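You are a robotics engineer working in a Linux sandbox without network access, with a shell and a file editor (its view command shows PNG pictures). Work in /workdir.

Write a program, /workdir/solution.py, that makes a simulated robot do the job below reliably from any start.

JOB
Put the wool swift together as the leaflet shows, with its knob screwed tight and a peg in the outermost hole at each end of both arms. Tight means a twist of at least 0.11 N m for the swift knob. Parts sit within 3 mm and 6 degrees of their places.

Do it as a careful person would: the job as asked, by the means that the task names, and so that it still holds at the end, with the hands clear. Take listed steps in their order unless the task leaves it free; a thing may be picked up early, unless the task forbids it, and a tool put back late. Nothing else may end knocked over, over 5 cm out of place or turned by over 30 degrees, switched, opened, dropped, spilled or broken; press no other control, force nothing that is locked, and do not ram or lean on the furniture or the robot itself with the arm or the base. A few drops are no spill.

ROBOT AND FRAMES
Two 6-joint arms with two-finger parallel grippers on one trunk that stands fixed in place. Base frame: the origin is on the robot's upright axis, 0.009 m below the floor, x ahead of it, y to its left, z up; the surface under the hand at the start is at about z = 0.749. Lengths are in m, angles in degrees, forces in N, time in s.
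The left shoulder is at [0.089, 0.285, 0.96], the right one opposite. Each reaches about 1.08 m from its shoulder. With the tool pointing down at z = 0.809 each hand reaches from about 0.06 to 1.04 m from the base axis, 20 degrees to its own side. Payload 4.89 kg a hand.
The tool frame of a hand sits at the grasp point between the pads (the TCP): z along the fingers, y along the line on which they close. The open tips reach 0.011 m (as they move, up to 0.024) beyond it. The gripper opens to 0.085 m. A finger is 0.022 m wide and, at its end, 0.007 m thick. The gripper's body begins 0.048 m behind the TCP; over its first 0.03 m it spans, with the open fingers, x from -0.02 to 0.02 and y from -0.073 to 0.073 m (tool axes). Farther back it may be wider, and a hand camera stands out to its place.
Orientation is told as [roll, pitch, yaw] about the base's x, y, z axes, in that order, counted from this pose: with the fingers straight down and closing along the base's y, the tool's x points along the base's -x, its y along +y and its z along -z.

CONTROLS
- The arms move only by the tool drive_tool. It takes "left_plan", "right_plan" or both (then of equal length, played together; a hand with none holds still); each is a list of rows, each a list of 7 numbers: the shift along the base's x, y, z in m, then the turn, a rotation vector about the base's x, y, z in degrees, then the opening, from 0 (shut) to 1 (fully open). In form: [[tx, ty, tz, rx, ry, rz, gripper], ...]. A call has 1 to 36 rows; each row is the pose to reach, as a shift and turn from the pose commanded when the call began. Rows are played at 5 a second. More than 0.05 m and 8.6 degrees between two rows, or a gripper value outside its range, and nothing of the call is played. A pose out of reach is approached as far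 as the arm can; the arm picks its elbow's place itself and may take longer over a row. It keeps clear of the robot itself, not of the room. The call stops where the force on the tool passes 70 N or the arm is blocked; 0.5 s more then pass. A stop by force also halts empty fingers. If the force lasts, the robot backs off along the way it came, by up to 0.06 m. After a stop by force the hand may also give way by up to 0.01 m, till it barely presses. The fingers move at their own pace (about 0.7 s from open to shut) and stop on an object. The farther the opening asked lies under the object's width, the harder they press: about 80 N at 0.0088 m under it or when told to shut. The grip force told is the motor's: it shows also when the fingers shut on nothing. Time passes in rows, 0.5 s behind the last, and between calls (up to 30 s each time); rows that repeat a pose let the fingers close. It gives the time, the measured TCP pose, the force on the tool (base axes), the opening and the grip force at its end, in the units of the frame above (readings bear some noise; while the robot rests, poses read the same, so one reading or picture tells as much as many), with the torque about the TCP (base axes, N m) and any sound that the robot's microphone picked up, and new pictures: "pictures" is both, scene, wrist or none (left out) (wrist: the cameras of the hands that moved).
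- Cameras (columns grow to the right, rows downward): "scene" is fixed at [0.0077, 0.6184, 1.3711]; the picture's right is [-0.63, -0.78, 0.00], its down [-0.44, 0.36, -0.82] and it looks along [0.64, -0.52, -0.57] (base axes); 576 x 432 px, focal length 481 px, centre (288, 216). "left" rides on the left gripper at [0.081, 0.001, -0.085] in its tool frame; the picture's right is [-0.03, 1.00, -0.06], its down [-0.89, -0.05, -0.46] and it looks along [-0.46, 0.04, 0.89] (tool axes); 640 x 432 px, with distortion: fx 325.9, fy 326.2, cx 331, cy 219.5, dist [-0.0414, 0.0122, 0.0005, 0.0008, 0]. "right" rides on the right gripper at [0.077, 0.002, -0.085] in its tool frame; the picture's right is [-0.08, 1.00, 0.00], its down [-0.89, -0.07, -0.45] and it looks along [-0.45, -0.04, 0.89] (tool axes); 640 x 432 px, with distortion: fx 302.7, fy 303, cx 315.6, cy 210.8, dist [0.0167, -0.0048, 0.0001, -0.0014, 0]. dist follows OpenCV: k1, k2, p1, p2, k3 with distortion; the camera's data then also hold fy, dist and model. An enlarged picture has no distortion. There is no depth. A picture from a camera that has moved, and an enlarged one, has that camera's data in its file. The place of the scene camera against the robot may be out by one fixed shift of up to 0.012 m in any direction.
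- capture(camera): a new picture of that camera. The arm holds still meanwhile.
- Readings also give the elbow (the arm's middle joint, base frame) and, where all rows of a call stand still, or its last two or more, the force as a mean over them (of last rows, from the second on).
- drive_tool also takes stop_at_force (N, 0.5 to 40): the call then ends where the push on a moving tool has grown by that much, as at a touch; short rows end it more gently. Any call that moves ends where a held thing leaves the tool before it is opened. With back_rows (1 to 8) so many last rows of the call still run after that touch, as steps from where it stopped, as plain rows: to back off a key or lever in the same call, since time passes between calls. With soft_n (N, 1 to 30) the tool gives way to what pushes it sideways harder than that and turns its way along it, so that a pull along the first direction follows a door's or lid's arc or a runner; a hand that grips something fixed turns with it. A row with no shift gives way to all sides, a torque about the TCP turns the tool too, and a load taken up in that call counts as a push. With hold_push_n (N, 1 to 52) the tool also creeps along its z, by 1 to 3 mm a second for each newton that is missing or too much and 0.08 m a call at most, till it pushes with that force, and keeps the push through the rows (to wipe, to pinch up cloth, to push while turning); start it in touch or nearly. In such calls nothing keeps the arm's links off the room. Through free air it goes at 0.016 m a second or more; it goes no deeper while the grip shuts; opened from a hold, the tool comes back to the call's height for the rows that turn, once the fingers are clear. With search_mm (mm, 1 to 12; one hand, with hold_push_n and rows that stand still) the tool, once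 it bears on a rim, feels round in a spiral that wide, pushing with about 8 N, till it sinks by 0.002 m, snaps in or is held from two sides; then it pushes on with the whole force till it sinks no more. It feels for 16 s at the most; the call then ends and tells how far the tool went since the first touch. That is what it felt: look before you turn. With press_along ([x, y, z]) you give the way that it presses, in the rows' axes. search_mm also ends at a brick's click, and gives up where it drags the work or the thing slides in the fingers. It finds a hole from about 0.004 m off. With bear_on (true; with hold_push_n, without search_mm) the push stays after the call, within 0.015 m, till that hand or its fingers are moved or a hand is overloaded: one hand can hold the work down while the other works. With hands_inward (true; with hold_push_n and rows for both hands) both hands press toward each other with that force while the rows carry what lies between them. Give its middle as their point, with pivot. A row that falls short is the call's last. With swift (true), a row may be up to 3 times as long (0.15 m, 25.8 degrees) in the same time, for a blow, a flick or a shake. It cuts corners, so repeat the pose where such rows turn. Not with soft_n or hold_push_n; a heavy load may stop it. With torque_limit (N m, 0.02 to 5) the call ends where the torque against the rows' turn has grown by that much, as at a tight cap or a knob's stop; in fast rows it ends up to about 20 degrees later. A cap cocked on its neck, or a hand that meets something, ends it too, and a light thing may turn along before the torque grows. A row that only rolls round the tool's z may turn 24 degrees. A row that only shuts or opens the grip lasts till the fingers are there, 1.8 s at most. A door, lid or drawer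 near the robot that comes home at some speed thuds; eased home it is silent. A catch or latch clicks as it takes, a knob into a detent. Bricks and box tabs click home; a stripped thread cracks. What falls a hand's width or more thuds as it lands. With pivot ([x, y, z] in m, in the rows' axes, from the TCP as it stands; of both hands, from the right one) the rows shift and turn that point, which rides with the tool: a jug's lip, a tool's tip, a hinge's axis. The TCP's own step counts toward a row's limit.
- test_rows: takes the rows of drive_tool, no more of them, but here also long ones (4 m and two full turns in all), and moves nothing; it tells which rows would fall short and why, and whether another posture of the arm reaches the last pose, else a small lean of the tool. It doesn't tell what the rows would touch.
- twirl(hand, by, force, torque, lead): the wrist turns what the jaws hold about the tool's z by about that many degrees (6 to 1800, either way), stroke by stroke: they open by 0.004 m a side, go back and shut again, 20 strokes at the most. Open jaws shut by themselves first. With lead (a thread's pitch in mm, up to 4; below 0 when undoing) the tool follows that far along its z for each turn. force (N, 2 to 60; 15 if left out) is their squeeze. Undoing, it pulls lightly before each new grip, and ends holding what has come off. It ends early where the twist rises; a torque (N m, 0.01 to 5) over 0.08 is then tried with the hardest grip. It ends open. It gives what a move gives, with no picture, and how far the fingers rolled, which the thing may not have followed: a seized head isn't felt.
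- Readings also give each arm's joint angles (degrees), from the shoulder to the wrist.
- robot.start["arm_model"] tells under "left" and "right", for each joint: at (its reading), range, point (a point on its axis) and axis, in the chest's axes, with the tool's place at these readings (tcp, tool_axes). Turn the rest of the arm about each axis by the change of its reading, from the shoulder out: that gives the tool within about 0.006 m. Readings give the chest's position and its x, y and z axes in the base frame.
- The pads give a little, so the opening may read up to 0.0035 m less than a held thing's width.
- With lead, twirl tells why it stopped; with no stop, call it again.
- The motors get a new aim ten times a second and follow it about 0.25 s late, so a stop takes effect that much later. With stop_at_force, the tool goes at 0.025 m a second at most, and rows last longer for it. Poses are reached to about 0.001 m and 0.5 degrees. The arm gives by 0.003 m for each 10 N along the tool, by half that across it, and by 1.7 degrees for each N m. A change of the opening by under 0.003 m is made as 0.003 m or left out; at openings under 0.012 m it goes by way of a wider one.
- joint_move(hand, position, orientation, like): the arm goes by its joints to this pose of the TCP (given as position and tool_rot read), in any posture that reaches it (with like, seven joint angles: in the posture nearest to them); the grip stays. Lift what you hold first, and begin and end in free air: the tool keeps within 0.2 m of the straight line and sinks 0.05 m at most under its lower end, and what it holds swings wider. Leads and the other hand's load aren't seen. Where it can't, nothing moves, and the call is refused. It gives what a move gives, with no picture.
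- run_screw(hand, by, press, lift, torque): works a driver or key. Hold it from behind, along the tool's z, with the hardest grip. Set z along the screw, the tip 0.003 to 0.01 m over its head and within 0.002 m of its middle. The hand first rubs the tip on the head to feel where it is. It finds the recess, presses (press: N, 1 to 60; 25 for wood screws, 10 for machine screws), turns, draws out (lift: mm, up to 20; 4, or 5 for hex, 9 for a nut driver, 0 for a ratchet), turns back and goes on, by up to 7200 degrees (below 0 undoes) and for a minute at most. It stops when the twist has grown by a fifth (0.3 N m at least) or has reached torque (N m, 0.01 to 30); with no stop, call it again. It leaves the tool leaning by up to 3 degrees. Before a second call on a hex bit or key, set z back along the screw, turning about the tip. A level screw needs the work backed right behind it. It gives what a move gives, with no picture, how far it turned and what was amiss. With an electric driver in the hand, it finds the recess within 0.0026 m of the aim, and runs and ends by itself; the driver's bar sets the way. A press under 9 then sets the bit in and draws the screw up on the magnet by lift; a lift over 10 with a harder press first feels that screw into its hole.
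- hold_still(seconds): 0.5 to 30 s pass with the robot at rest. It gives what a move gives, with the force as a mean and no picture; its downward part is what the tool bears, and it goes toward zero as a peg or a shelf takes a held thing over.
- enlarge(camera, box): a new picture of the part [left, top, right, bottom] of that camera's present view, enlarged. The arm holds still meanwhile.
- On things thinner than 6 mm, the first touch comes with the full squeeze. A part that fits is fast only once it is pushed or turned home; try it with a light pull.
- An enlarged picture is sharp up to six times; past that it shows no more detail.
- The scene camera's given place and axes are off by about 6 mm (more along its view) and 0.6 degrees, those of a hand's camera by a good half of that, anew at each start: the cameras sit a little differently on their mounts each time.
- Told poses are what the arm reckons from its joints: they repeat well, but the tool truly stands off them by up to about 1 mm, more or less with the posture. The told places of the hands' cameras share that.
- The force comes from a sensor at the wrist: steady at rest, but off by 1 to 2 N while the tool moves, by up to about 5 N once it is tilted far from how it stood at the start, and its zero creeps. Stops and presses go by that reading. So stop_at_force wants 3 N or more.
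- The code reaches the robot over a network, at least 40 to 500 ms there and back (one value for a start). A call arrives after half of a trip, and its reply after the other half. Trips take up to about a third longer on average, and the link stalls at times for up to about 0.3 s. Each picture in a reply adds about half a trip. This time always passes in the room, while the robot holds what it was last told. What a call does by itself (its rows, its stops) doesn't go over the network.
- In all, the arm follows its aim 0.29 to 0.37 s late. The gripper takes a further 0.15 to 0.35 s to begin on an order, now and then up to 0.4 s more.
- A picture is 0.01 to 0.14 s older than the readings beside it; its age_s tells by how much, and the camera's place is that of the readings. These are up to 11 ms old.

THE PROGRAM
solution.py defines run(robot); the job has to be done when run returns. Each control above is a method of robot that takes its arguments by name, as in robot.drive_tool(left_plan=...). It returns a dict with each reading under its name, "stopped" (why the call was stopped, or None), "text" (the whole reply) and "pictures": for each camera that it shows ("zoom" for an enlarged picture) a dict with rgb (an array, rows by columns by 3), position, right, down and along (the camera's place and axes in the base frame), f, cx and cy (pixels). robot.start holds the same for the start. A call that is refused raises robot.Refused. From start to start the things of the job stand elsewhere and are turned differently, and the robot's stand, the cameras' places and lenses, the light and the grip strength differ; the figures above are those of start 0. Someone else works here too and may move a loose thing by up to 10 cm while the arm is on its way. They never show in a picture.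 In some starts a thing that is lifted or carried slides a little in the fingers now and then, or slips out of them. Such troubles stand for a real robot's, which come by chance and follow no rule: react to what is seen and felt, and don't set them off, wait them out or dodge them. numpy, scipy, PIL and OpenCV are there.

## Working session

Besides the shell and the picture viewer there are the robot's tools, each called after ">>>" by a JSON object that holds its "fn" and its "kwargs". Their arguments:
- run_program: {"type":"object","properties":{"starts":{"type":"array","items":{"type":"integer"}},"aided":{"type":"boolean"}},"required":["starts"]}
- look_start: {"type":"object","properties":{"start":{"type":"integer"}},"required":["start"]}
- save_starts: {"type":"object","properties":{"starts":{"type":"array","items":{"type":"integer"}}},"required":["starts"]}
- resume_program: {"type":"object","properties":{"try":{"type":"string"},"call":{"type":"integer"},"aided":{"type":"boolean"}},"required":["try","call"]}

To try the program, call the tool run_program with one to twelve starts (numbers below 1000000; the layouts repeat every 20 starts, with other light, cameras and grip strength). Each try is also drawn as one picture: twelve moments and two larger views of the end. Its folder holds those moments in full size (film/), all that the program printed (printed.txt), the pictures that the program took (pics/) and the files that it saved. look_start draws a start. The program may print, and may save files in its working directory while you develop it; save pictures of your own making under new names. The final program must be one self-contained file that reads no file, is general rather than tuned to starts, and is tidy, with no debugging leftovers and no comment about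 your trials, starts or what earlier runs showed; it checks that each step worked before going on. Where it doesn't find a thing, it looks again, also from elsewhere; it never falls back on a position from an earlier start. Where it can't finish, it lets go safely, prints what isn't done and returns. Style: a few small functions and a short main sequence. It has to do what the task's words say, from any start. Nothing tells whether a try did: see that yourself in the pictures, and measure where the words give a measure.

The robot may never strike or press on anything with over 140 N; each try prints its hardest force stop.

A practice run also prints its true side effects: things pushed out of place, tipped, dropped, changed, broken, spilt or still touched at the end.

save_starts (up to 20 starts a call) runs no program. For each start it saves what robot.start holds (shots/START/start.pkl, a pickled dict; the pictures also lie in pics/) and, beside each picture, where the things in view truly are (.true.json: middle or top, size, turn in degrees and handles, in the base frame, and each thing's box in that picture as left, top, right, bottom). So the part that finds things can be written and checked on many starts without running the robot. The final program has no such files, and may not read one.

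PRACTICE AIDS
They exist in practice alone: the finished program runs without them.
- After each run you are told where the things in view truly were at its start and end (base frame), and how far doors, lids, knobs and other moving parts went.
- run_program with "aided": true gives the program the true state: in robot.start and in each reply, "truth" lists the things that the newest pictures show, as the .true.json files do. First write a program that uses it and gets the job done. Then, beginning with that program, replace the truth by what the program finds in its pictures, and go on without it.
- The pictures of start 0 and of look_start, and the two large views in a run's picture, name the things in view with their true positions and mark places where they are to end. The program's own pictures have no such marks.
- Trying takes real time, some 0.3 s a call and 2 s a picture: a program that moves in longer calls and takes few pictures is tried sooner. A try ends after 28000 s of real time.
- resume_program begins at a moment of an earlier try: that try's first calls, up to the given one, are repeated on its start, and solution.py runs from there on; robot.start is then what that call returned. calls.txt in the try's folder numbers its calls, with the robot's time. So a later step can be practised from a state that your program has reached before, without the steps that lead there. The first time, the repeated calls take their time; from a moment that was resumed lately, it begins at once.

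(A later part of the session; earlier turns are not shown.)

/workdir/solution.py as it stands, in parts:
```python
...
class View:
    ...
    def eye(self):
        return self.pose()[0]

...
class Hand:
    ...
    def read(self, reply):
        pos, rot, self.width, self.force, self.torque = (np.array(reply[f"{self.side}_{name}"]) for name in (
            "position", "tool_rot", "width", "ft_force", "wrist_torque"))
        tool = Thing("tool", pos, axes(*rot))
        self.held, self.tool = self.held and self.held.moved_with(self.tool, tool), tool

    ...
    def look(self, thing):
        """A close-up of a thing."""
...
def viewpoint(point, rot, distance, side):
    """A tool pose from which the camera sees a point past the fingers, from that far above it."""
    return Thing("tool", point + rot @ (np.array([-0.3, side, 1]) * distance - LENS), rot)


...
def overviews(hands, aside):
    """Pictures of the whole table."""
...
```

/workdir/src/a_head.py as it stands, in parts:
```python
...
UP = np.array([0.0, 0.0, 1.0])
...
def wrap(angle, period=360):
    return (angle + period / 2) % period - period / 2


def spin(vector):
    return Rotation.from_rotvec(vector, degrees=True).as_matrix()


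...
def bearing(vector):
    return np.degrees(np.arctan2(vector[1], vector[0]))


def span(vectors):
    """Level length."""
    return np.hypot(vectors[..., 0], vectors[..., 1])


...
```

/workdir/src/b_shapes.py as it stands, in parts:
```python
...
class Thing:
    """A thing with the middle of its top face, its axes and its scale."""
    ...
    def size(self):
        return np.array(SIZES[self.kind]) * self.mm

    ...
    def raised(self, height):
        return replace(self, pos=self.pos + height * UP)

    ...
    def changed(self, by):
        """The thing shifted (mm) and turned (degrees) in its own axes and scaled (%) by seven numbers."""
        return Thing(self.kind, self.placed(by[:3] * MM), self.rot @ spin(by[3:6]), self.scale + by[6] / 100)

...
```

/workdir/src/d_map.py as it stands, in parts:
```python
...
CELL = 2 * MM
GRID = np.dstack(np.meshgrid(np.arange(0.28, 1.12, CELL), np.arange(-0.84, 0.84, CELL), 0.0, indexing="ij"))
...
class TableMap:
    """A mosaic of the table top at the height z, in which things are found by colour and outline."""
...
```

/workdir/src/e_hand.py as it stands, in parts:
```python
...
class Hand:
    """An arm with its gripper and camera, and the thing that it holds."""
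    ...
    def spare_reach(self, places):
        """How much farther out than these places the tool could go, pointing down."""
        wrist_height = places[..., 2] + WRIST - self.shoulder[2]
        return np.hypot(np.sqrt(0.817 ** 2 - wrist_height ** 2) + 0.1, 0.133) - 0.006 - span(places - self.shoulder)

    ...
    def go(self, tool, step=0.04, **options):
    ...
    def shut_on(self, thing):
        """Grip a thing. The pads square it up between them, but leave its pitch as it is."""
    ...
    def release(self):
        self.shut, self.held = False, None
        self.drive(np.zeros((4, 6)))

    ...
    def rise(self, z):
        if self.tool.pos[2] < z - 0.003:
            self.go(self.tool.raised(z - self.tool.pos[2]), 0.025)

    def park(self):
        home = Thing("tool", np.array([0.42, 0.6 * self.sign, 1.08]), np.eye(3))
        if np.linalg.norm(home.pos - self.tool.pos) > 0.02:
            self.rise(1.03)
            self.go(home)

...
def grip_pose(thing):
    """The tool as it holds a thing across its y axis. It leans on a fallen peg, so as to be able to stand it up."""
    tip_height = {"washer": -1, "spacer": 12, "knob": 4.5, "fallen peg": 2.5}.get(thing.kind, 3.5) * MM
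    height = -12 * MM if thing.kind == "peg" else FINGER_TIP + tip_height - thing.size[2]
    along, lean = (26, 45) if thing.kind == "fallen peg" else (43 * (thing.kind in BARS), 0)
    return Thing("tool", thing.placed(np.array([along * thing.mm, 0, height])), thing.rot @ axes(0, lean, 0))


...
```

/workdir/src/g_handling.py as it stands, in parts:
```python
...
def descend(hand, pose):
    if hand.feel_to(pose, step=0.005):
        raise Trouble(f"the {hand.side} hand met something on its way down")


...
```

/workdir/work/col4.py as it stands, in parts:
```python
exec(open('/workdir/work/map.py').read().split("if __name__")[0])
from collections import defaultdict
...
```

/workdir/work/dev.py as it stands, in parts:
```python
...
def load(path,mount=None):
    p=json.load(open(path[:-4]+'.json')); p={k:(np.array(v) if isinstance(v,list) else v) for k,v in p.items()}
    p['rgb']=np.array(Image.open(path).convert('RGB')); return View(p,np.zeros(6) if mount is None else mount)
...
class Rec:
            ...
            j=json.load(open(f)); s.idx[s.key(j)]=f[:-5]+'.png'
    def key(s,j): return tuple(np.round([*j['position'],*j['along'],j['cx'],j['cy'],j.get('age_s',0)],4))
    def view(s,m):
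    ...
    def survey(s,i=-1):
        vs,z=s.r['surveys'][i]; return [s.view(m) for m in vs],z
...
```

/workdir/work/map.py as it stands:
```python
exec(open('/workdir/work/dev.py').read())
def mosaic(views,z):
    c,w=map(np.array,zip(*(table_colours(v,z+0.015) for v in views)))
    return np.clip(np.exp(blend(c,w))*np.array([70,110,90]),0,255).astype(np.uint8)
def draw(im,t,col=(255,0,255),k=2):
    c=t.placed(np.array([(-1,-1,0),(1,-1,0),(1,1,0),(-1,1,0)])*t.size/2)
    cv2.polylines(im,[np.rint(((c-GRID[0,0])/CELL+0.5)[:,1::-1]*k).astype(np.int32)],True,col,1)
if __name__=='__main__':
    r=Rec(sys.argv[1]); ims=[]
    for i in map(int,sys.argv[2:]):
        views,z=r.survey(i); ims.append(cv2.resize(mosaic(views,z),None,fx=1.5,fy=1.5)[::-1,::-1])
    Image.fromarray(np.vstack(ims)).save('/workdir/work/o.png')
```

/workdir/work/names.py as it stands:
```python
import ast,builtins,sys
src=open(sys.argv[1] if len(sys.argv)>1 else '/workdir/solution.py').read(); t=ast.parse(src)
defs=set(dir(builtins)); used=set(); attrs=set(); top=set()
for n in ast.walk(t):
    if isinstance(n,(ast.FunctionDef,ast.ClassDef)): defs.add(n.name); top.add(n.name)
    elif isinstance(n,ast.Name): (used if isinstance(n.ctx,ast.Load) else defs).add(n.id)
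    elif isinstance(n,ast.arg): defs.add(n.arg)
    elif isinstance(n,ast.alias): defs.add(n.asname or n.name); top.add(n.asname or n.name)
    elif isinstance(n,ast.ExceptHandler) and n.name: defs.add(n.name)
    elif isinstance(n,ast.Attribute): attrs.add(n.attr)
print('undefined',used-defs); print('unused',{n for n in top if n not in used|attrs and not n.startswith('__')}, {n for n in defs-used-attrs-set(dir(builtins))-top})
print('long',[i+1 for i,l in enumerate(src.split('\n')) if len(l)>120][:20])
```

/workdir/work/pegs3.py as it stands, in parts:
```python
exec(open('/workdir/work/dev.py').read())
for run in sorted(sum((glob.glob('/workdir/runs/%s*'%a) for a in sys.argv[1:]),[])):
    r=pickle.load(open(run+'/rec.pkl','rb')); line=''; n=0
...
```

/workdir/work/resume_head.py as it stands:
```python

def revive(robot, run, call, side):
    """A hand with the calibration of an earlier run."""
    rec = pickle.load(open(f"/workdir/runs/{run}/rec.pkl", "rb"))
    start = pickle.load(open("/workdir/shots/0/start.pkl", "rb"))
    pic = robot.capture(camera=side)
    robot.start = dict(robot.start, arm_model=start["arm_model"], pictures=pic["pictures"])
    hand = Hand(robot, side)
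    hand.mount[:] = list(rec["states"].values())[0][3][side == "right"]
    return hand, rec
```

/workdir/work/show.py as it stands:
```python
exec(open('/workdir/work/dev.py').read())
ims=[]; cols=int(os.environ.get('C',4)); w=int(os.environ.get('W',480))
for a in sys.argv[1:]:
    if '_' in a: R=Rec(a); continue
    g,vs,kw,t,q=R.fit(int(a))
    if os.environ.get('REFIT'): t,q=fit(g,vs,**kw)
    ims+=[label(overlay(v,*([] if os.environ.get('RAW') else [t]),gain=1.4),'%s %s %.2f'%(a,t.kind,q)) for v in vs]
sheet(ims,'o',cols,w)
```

View /workdir/work/o.png

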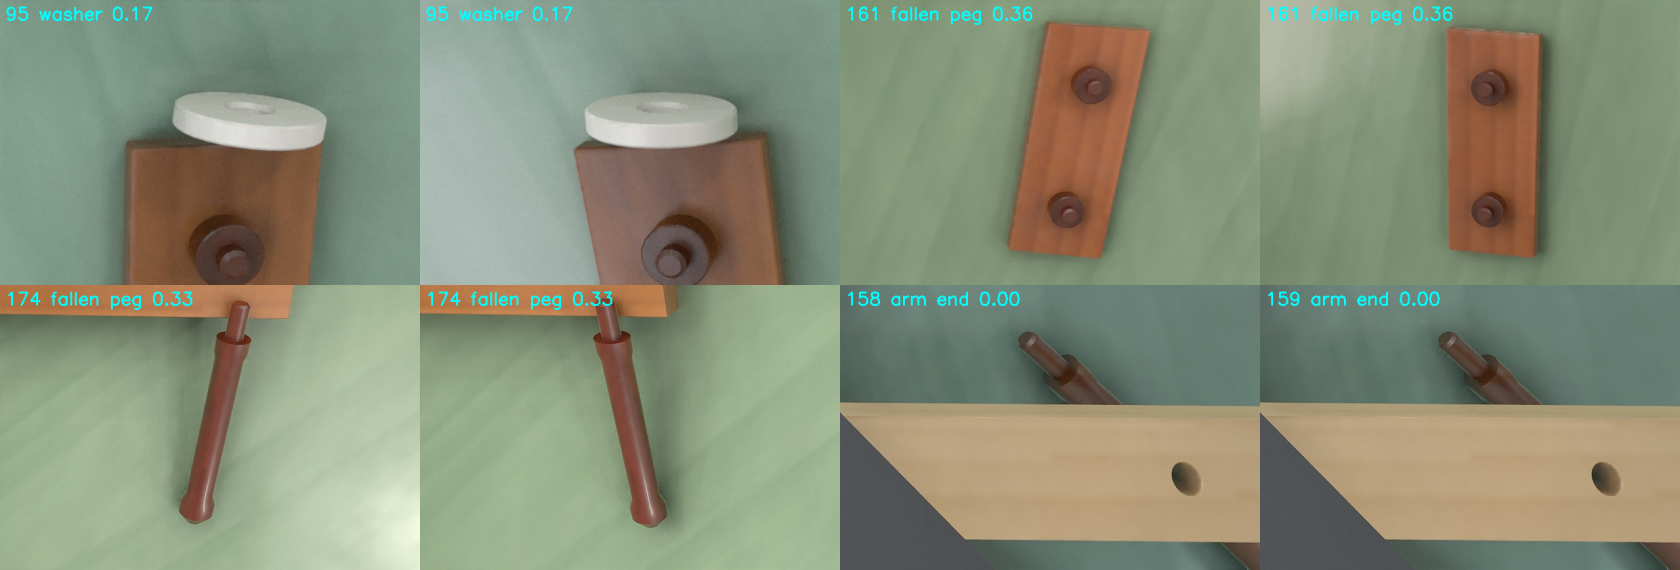

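```bash
cd /workdir && cat work/mk.sh; python - <<'E'
import json,glob
f=sorted(glob.glob('/workdir/shots/*/pics/*scene*.true.json'))[0]
for t in json.load(open(f)) if isinstance(json.load(open(f)),list) else json.load(open(f)).get('things'): print(t)
E
```

```text
# experiment build: library + resume helpers + stdin
cd /workdir; (cat src/[a-y]_*.py; echo "import pickle"; echo "np.set_printoptions(precision=2, suppress=True, linewidth=200)"; cat work/resume_head.py -) > solution.py; python work/names.py | head -1
{'name': 'swift spindle foot', 'centre': [0.688, 0.1, 0.794], 'size': [0.255, 0.043, 0.09], 'yaw': -26.0, 'tilt': 0, 'foot_top_z': [0.749, 0.839], 'box': [244, 183, 287, 258]}
{'name': 'swift cross foot', 'centre': [0.519, -0.234, 0.759], 'size': [0.255, 0.043, 0.02], 'yaw': -66.0, 'tilt': 180, 'foot_top_z': [0.749, 0.768], 'box': [397, 169, 443, 233]}
{'name': 'swift spacer', 'centre': [0.565, 0.293, 0.765], 'size': [0.039, 0.037, 0.033], 'yaw': -63.0, 'tilt': 0, 'foot_top_z': [0.749, 0.782], 'box': [208, 269, 231, 297]}
{'name': 'swift arm', 'centre': [0.518, 0.228, 0.757], 'size': [0.411, 0.031, 0.016], 'yaw': -87.0, 'tilt': 0, 'foot_top_z': [0.749, 0.764], 'box': [159, 233, 347, 353]}
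{'name': 'swift arm', 'centre': [0.431, 0.226, 0.757], 'size': [0.411, 0.031, 0.016], 'yaw': -77.0, 'tilt': 180, 'foot_top_z': [0.749, 0.764], 'box': [204, 246, 364, 404]}
{'name': 'swift washer', 'centre': [0.67, 0.458, 0.767], 'size': [0.031, 0.03, 0.005], 'yaw': 47.0, 'tilt': 0, 'foot_top_z': [0.764, 0.769], 'box': [98, 283, 117, 298]}
{'name': 'swift washer', 'centre': [0.713, 0.418, 0.767], 'size': [0.031, 0.03, 0.005], 'yaw': -151.0, 'tilt': 0, 'foot_top_z': [0.764, 0.769], 'box': [110, 262, 128, 275]}
{'name': 'swift peg', 'centre': [0.72, -0.071, 0.81], 'size': [0.017, 0.017, 0.107], 'yaw': 72.0, 'tilt': 0, 'foot_top_z': [0.757, 0.863], 'box': [309, 146, 318, 183]}
{'name': 'swift peg', 'centre': [0.742, -0.115, 0.81], 'size': [0.017, 0.017, 0.107], 'yaw': 171.0, 'tilt': 0, 'foot_top_z': [0.757, 0.863], 'box': [317, 137, 325, 174]}
{'name': 'swift peg', 'centre': [0.764, -0.159, 0.81], 'size': [0.017, 0.017, 0.107], 'yaw': 30.0, 'tilt': 0, 'foot_top_z': [0.757, 0.863], 'box': [324, 130, 332, 165]}
{'name': 'swift peg', 'centre': [0.785, -0.202, 0.81], 'size': [0.017, 0.017, 0.107], 'yaw': -33.0, 'tilt': 0, 'foot_top_z': [0.757, 0.863], 'box': [330, 122, 338, 157]}
{'name': 'swift knob', 'centre': [0.448, -0.024, 0.76], 'size': [0.032, 0.032, 0.022], 'yaw': -113.0, 'tilt': 0, 'foot_top_z': [0.749, 0.77], 'box': [377, 240, 394, 256]}
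{'name': 'swift peg block', 'centre': [0.753, -0.137, 0.76], 'size': [0.196, 0.049, 0.023], 'yaw': -64.0, 'tilt': 0, 'foot_top_z': [0.749, 0.771], 'box': [299, 150, 345, 196]}
{'name': 'washer rest', 'centre': [0.691, 0.438, 0.759], 'size': [0.108, 0.043, 0.021], 'yaw': -43.0, 'tilt': 0, 'foot_top_z': [0.749, 0.769], 'box': [92, 264, 137, 308]}
```

```bash
cd /workdir && cp -r src work/src_036 && cat work/resume_head.py && sh work/mk.sh <<'E'
def run(robot):
    hands = [Hand(robot, "left"), Hand(robot, "right")]
    rng = np.random.default_rng(int(abs(robot.start["truth"][0]["centre"][0]) * 1e4))
    def state():
        return robot.capture(camera="scene")["truth"]
    T = robot.start["truth"]
    scale = next(t for t in T if t["name"] == "swift arm")["size"][0] / 0.42
    level = next(t for t in T if t["name"] == "swift arm")["foot_top_z"][0]
    out = []
    for kind in ("knob", "spacer", "washer"):
        ts = [t for t in T if t["name"] == "swift " + kind]
        if not ts: continue
        t = ts[0]; other = ts[1]["centre"] if len(ts) > 1 else None
        for n in range(3):
            pos = np.array([*t["centre"][:2], t["foot_top_z"][1]])
            hand = max(hands, key=lambda h: h.spare_reach(pos))
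            for h in hands:
                if h is not hand: h.park()
            yaw = bearing(np.subtract(other, t["centre"])) if other and n == 0 else 0
            part = Thing(kind, pos, spin(wrap(yaw, 180) * UP), scale)
            tool = grip_pose(part); hand.opening = part.size[1] + 0.016
            try:
                hand.rise(0.93); hand.go(tool.raised(0.93 - tool.pos[2]))
                hand.go(tool.raised(0.05), 0.02); descend(hand, tool); hand.shut_on(part)
            except Trouble as e:
                out.append("%s: %s" % (kind, str(e)[-20:])); hand.release(); hand.rise(0.95); break
            h = rng.uniform(0.06, 0.15)
            hand.go(tool.changed(np.array([*rng.normal(size=2), h * 1000, *rng.normal(size=2) * 2, 0, 0])), 0.025)
            hand.release(); hand.park()
            ts = [t for t in state() if t["name"] == "swift " + kind and (not other or np.linalg.norm(np.subtract(t["centre"], other)) > 0.003)]
            if not ts: out.append(kind + " gone"); break
            t = ts[0]
            out.append("%s h%d d%d z%d t%d" % (kind[0], h * 100, 1000 * span(t["centre"] - pos), 1000 * (t["centre"][2] - level), t["tilt"]))
            if 8 < t["tilt"] < 172 or (kind == "knob" and t["tilt"] > 8): break
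    print(" | ".join(out))
E
```

```text
def revive(robot, run, call, side):
    """A hand with the calibration of an earlier run."""
    rec = pickle.load(open(f"/workdir/runs/{run}/rec.pkl", "rb"))
    start = pickle.load(open("/workdir/shots/0/start.pkl", "rb"))
    pic = robot.capture(camera=side)
    robot.start = dict(robot.start, arm_model=start["arm_model"], pictures=pic["pictures"])
    hand = Hand(robot, side)
    hand.mount[:] = list(rec["states"].values())[0][3][side == "right"]
    return hand, rec
undefined set()
```

>>> {"fn": "run_program", "kwargs": {"starts": [5000,5001,5002,5003,5004,5005,5006,5007], "aided": true}}

```text
start 5000: the program ran to its end; ended at 59 s after 28 calls; force stops 0; side effects: sw spacer was dropped, not set down; picture: runs/037_start5000/film.png
truly, at the start (base frame, m): swift spindle foot middle [0.688, 0.1, 0.794], turned -26.0 degrees; swift cross foot middle [0.519, -0.234, 0.759], turned -66.0 degrees; swift spacer middle [0.565, 0.293, 0.765], turned -63.0 degrees; swift arm middle [0.518, 0.228, 0.757], turned -87.0 degrees; swift arm middle [0.431, 0.226, 0.757], turned -77.0 degrees; swift washer middle [0.67, 0.458, 0.767], turned 47.0 degrees; swift washer middle [0.713, 0.418, 0.767], turned -151.0 degrees; swift peg middle [0.72, -0.071, 0.81], turned 72.0 degrees; swift peg middle [0.742, -0.115, 0.81], turned 171.0 degrees; swift peg middle [0.764, -0.159, 0.81], turned 30.0 degrees; swift peg middle [0.785, -0.202, 0.81], turned -33.0 degrees; swift knob middle [0.448, -0.024, 0.76], turned -113.0 degrees; washer rest middle [0.691, 0.438, 0.759], turned -43.0 degrees; swift peg block middle [0.753, -0.137, 0.76], turned -64.0 degrees; wool swift leaflet middle [0.933, 0.201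, 0.889], turned -77.0 degrees
truly, at the end (base frame, m): swift spindle foot middle [0.688, 0.1, 0.794], turned -26.0 degrees; swift cross foot middle [0.519, -0.234, 0.759], turned -66.0 degrees; swift spacer middle [0.578, 0.279, 0.767], turned -87.0 degrees; swift arm middle [0.518, 0.229, 0.757], turned -87.0 degrees; swift arm middle [0.431, 0.226, 0.757], turned -77.0 degrees; swift washer middle [0.665, 0.455, 0.768], turned 51.0 degrees; swift washer middle [0.713, 0.418, 0.767], turned -151.0 degrees; swift peg middle [0.72, -0.071, 0.81], turned 72.0 degrees; swift peg middle [0.742, -0.115, 0.81], turned 171.0 degrees; swift peg middle [0.764, -0.159, 0.81], turned 30.0 degrees; swift peg middle [0.785, -0.202, 0.81], turned -33.0 degrees; swift knob middle [0.433, -0.05, 0.76], turned 92.0 degrees
k h13 d30 z11 t180 | s h12 d19 z18 t90 | w h12 d5 z19 t40

start 5001: the program crashed; ended at 0 s after 0 calls; force stops 0; side effects: none; picture: runs/037_start5001/film.png
truly, at the start (base frame, m): 
truly, at the end (base frame, m): 
Traceback (most recent call last):
  File "solution.py", line 1238, in run
    rng = np.random.default_rng(int(abs(robot.start["truth"][0]["centre"][0]) * 1e4))
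                                        ~~~~~~~~~~~~~~~~~~~~^^^
IndexError: list index out of range

start 5002: the program crashed; ended at 0 s after 0 calls; force stops 0; side effects: none; picture: runs/037_start5002/film.png
truly, at the start (base frame, m): 
truly, at the end (base frame, m): 
Traceback (most recent call last):
  File "solution.py", line 1238, in run
    rng = np.random.default_rng(int(abs(robot.start["truth"][0]["centre"][0]) * 1e4))
                                        ~~~~~~~~~~~~~~~~~~~~^^^
IndexError: list index out of range

start 5003: the program crashed; ended at 0 s after 0 calls; force stops 0; side effects: none; picture: runs/037_start5003/film.png
truly, at the start (base frame, m): 
truly, at the end (base frame, m): 
Traceback (most recent call last):
  File "solution.py", line 1238, in run
    rng = np.random.default_rng(int(abs(robot.start["truth"][0]["centre"][0]) * 1e4))
                                        ~~~~~~~~~~~~~~~~~~~~^^^
IndexError: list index out of range

start 5004: the program crashed; ended at 0 s after 0 calls; force stops 0; side effects: none; picture: runs/037_start5004/film.png
truly, at the start (base frame, m): 
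truly, at the end (base frame, m): 
Traceback (most recent call last):
  File "solution.py", line 1238, in run
    rng = np.random.default_rng(int(abs(robot.start["truth"][0]["centre"][0]) * 1e4))
                                        ~~~~~~~~~~~~~~~~~~~~^^^
IndexError: list index out of range

start 5005: the program crashed; ended at 0 s after 0 calls; force stops 0; side effects: none; picture: runs/037_start5005/film.png
truly, at the start (base frame, m): 
truly, at the end (base frame, m): 
Traceback (most recent call last):
  File "solution.py", line 1238, in run
    rng = np.random.default_rng(int(abs(robot.start["truth"][0]["centre"][0]) * 1e4))
                                        ~~~~~~~~~~~~~~~~~~~~^^^
IndexError: list index out of range

start 5006: the program crashed; ended at 0 s after 0 calls; force stops 0; side effects: none; picture: runs/037_start5006/film.png
truly, at the start (base frame, m): 
truly, at the end (base frame, m): 
Traceback (most recent call last):
  File "solution.py", line 1238, in run
    rng = np.random.default_rng(int(abs(robot.start["truth"][0]["centre"][0]) * 1e4))
                                        ~~~~~~~~~~~~~~~~~~~~^^^
IndexError: list index out of range

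start 5007: the program crashed; ended at 0 s after 0 calls; force stops 0; side effects: none; picture: runs/037_start5007/film.png
truly, at the start (base frame, m): 
truly, at the end (base frame, m): 
Traceback (most recent call last):
  File "solution.py", line 1238, in run
    rng = np.random.default_rng(int(abs(robot.start["truth"][0]["centre"][0]) * 1e4))
                                        ~~~~~~~~~~~~~~~~~~~~^^^
IndexError: list index out of range
```

```bash
cd /workdir && python - <<'E'
s=open('solution.py').read()
s=s.replace('''    rng = np.random.default_rng(int(abs(robot.start["truth"][0]["centre"][0]) * 1e4))
''','''    for h in hands: h.park()
''').replace('''    T = robot.start["truth"]
''','''    T = state()
    rng = np.random.default_rng(int(abs(T[0]["centre"][0]) * 1e4))
''').replace('''    print(" | ".join(out))
''','''    print(" | ".join(out))
    T = state(); rec = {"truth": T, "level": level, "scale": scale, "close": []}
    for t in T:
        if t["name"][6:] in ("knob", "spacer", "washer") and (8 < t["tilt"] < 172 or (t["name"][6:] == "knob" and t["tilt"] > 8)) and t["centre"][2] > 0.7:
            pos = np.array(t["centre"]); hand = max(hands, key=lambda h: h.spare_reach(pos)); pics = []
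            for side in (-0.3, 0.3):
                hand.go(viewpoint(pos, np.eye(3), 0.25, side)); pics.append(hand.look(Thing("washer", pos, np.eye(3))).picture)
            rec["close"].append((t, pics)); hand.park()
    rec["over"] = [(v.picture, len(v.rgb)) for v in overviews(hands, 0)]
    pickle.dump(rec, open("drop.pkl", "wb"))
''')
open('solution.py','w').write(s)
E
```

```text
(no output)
```

>>> {"fn": "run_program", "kwargs": {"starts": [5000,5001,5002,5003,5004,5005,5006,5007], "aided": true}}

```text
start 5000: the program ran to its end; ended at 113 s after 65 calls; force stops 0; side effects: sw washer0 was dropped, not set down; picture: runs/038_start5000/film.png
truly, at the start (base frame, m): swift spindle foot middle [0.688, 0.1, 0.794], turned -26.0 degrees; swift cross foot middle [0.519, -0.234, 0.759], turned -66.0 degrees; swift spacer middle [0.565, 0.293, 0.765], turned -63.0 degrees; swift arm middle [0.518, 0.228, 0.757], turned -87.0 degrees; swift arm middle [0.431, 0.226, 0.757], turned -77.0 degrees; swift washer middle [0.67, 0.458, 0.767], turned 47.0 degrees; swift washer middle [0.713, 0.418, 0.767], turned -151.0 degrees; swift peg middle [0.72, -0.071, 0.81], turned 72.0 degrees; swift peg middle [0.742, -0.115, 0.81], turned 171.0 degrees; swift peg middle [0.764, -0.159, 0.81], turned 30.0 degrees; swift peg middle [0.785, -0.202, 0.81], turned -33.0 degrees; swift knob middle [0.448, -0.024, 0.76], turned -113.0 degrees; washer rest middle [0.691, 0.438, 0.759], turned -43.0 degrees; swift peg block middle [0.753, -0.137, 0.76], turned -64.0 degrees; wool swift leaflet middle [0.933, 0.201, 0.889], turned -77.0 degrees
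truly, at the end (base frame, m): 
knob: ot close on the knob | s h13 d102 z18 t90 | w h12 d69 z2 t0 | washer gone

start 5001: the program crashed; ended at 6 s after 3 calls; force stops 0; side effects: none; picture: runs/038_start5001/film.png
truly, at the start (base frame, m): 
truly, at the end (base frame, m): 
Traceback (most recent call last):
  File "solution.py", line 1242, in run
    rng = np.random.default_rng(int(abs(T[0]["centre"][0]) * 1e4))
                                        ~^^^
IndexError: list index out of range

start 5002: the program crashed; ended at 7 s after 4 calls; force stops 0; side effects: none; picture: runs/038_start5002/film.png
truly, at the start (base frame, m): 
truly, at the end (base frame, m): 
Traceback (most recent call last):
  File "solution.py", line 1242, in run
    rng = np.random.default_rng(int(abs(T[0]["centre"][0]) * 1e4))
                                        ~^^^
IndexError: list index out of range

start 5003: the program crashed; ended at 7 s after 3 calls; force stops 0; side effects: none; picture: runs/038_start5003/film.png
truly, at the start (base frame, m): 
truly, at the end (base frame, m): 
Traceback (most recent call last):
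  File "solution.py", line 1242, in run
    rng = np.random.default_rng(int(abs(T[0]["centre"][0]) * 1e4))
                                        ~^^^
IndexError: list index out of range

start 5004: the program crashed; ended at 9 s after 5 calls; force stops 0; side effects: none; picture: runs/038_start5004/film.png
truly, at the start (base frame, m): 
truly, at the end (base frame, m): 
Traceback (most recent call last):
  File "solution.py", line 1242, in run
    rng = np.random.default_rng(int(abs(T[0]["centre"][0]) * 1e4))
                                        ~^^^
IndexError: list index out of range

start 5005: the program crashed; ended at 8 s after 4 calls; force stops 0; side effects: none; picture: runs/038_start5005/film.png
truly, at the start (base frame, m): 
truly, at the end (base frame, m): 
Traceback (most recent call last):
  File "solution.py", line 1242, in run
    rng = np.random.default_rng(int(abs(T[0]["centre"][0]) * 1e4))
                                        ~^^^
IndexError: list index out of range

start 5006: the program crashed; ended at 7 s after 3 calls; force stops 0; side effects: none; picture: runs/038_start5006/film.png
truly, at the start (base frame, m): 
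truly, at the end (base frame, m): 
Traceback (most recent call last):
  File "solution.py", line 1242, in run
    rng = np.random.default_rng(int(abs(T[0]["centre"][0]) * 1e4))
                                        ~^^^
IndexError: list index out of range

start 5007: the program crashed; ended at 6 s after 3 calls; force stops 0; side effects: none; picture: runs/038_start5007/film.png
truly, at the start (base frame, m): 
truly, at the end (base frame, m): 
Traceback (most recent call last):
  File "solution.py", line 1242, in run
    rng = np.random.default_rng(int(abs(T[0]["centre"][0]) * 1e4))
                                        ~^^^
IndexError: list index out of range
```

```bash
cd /workdir && cat > work/qstats.py <<'E'
exec(open('/workdir/work/dev.py').read())
from collections import defaultdict
D=defaultdict(list)
for run in sorted(sum((glob.glob('/workdir/runs/%s*'%a) for a in sys.argv[1:]),[])):
    r=pickle.load(open(run+'/rec.pkl','rb')); groups={}
    for i,(g,vs,kw,t,q,who) in enumerate(r['fits']):
        key=(tuple(np.round(vs[0][0]['position'],5)),vs[0][0].get('age_s'),len(vs),tuple(kw['shift']),'arm end' in g[0])
        if key not in groups or q>groups[key][0]: groups[key]=(q,g[0],len(vs),tuple(kw['shift']),run.split('/')[-1].replace('start','')+'#%d'%i)
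    for q,k,n,s,name in groups.values(): D[(n,s,k)].append((round(q,2),name))
for k in sorted(D):
    if k[1][0]==7 or k[0]>2: continue
    v=sorted(D[k]); good=[x for x in v if x[0]>0.25]
    print(k,len(v),'med %.2f'%np.median([x[0] for x in v]),'absent',len(v)-len(good),' '.join('%.2f:%s'%x for x in good[:3]))
E
python work/qstats.py 033 036 | grep "^(2"
cat > /tmp/a.py <<'E'
__name__='x'
exec(open('/workdir/work/map.py').read())
r=Rec('036_start5058'); ims=[]
for i in (-7,-5,-3,-1):
    views,z=r.survey(i); m=TableMap(views,z); a=mosaic(views,z)
    c=((np.array([0.805,0.341,0])-GRID[0,0])/CELL).astype(int); s=np.s_[c[0]-35:c[0]+35,c[1]-35:c[1]+35]
    ims.append(np.vstack([a[s],np.repeat((m.layers['white'][s]*255).astype(np.uint8)[...,None],3,2)])); print(z)
Image.fromarray(cv2.resize(np.hstack(ims),None,fx=3,fy=3)).save('/workdir/work/o.png')
E
python /tmp/a.py
```

```text
(2, (3, 3, 0.7), 'spindle') 163 med 0.91 absent 0 0.39:036_5002#78 0.46:036_5002#35 0.58:036_5011#61
(2, (3, 3, 2), 'cross foot') 24 med 0.71 absent 0 0.66:036_5003#38 0.67:033_5058#43 0.67:036_5001#62
(2, (3, 3, 2), 'knob') 44 med 0.55 absent 0 0.47:033_5099#84 0.51:036_5003#86 0.51:036_5011#90
(2, (3, 3, 2), 'lower arm') 24 med 0.76 absent 0 0.65:033_5090#63 0.71:036_5001#90 0.71:036_5011#65
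(2, (3, 3, 2), 'spacer') 24 med 0.77 absent 0 0.66:036_5036#54 0.68:033_5017#43 0.69:033_5099#47
(2, (3, 3, 2), 'spindle foot') 25 med 0.84 absent 0 0.68:036_5002#31 0.69:033_46#34 0.69:033_5050#34
(2, (3, 3, 2), 'upper arm') 23 med 0.74 absent 0 0.66:033_5050#68 0.67:036_46#91 0.69:036_5003#69
(2, (3, 3, 2), 'washer') 46 med 0.88 absent 0 0.55:033_5067#75 0.66:033_5017#50 0.66:033_5058#56
(2, (4, 15, 2), 'arm end') 53 med 0.94 absent 9 0.26:033_5024#134 0.39:033_5008#118 0.47:033_5017#106
(2, (5, 4, 1), 'cross foot') 68 med 0.96 absent 0 0.69:033_5067#33 0.85:036_46#23 0.86:033_46#23
(2, (5, 4, 1), 'knob') 37 med 0.54 absent 5 0.44:033_5008#92 0.45:033_5017#60 0.46:036_5003#77
(2, (5, 4, 1), 'lower arm') 62 med 0.80 absent 0 0.78:033_5008#71 0.78:033_5036#75 0.78:033_5067#41
(2, (5, 4, 1), 'spacer') 29 med 0.82 absent 0 0.65:036_5002#41 0.69:033_5008#58 0.69:036_5001#63
(2, (5, 4, 1), 'spindle foot') 32 med 0.83 absent 0 0.36:036_5074#22 0.51:033_5067#34 0.51:033_5067#45
(2, (5, 4, 1), 'upper arm') 63 med 0.98 absent 0 0.88:033_5074#19 0.90:033_5090#65 0.94:033_5068#19
(2, (5, 4, 1), 'washer') 55 med 0.91 absent 7 0.55:036_5024#65 0.65:033_5017#44 0.72:033_5017#69
(2, (8, 4, 1), 'fallen peg') 34 med 0.43 absent 0 0.32:036_5012#189 0.33:036_5001#186 0.33:036_5012#174
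(2, (8, 4, 1), 'peg') 242 med 0.11 absent 138 0.50:036_5009#99 0.52:033_5074#77 0.63:036_5005#94
(2, (8, 8, 2), 'peg') 150 med 0.92 absent 32 0.60:036_5024#247 0.67:036_5024#245 0.74:033_46#162
0.8106314706198716
0.8106314706198964
0.8106314706199705
0.8106314706201931
```

View /workdir/work/o.png

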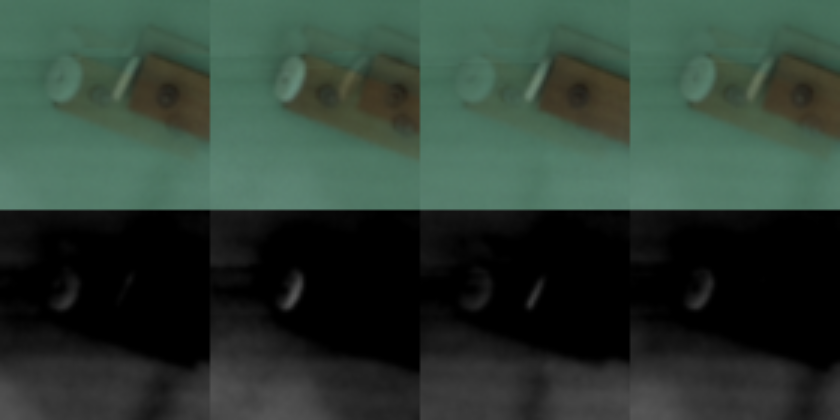

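```bash
cd /workdir && sed -i 's/(-7,-5,-3,-1)/(-8,-6,-4,-2)/' /tmp/a.py && python /tmp/a.py && cp work/o.png work/o1.png && RAW=1 C=4 W=420 python work/show.py 033_start5008 92 036_start5003 77 && python - <<'E'
from PIL import Image
import numpy as np
a=Image.open('/workdir/work/o1.png'); b=Image.open('/workdir/work/o.png'); b=Image.fromarray((255*(np.array(b)/255)**0.6).astype('uint8'))
im=Image.new('RGB',(1680,420+b.size[1])); im.paste(a,(0,0)); im.paste(b,(0,420)); im.save('/workdir/work/o.png')
E
```

```text
0.746965740594457
0.746965740594457
0.746965740594457
0.746965740594457
```

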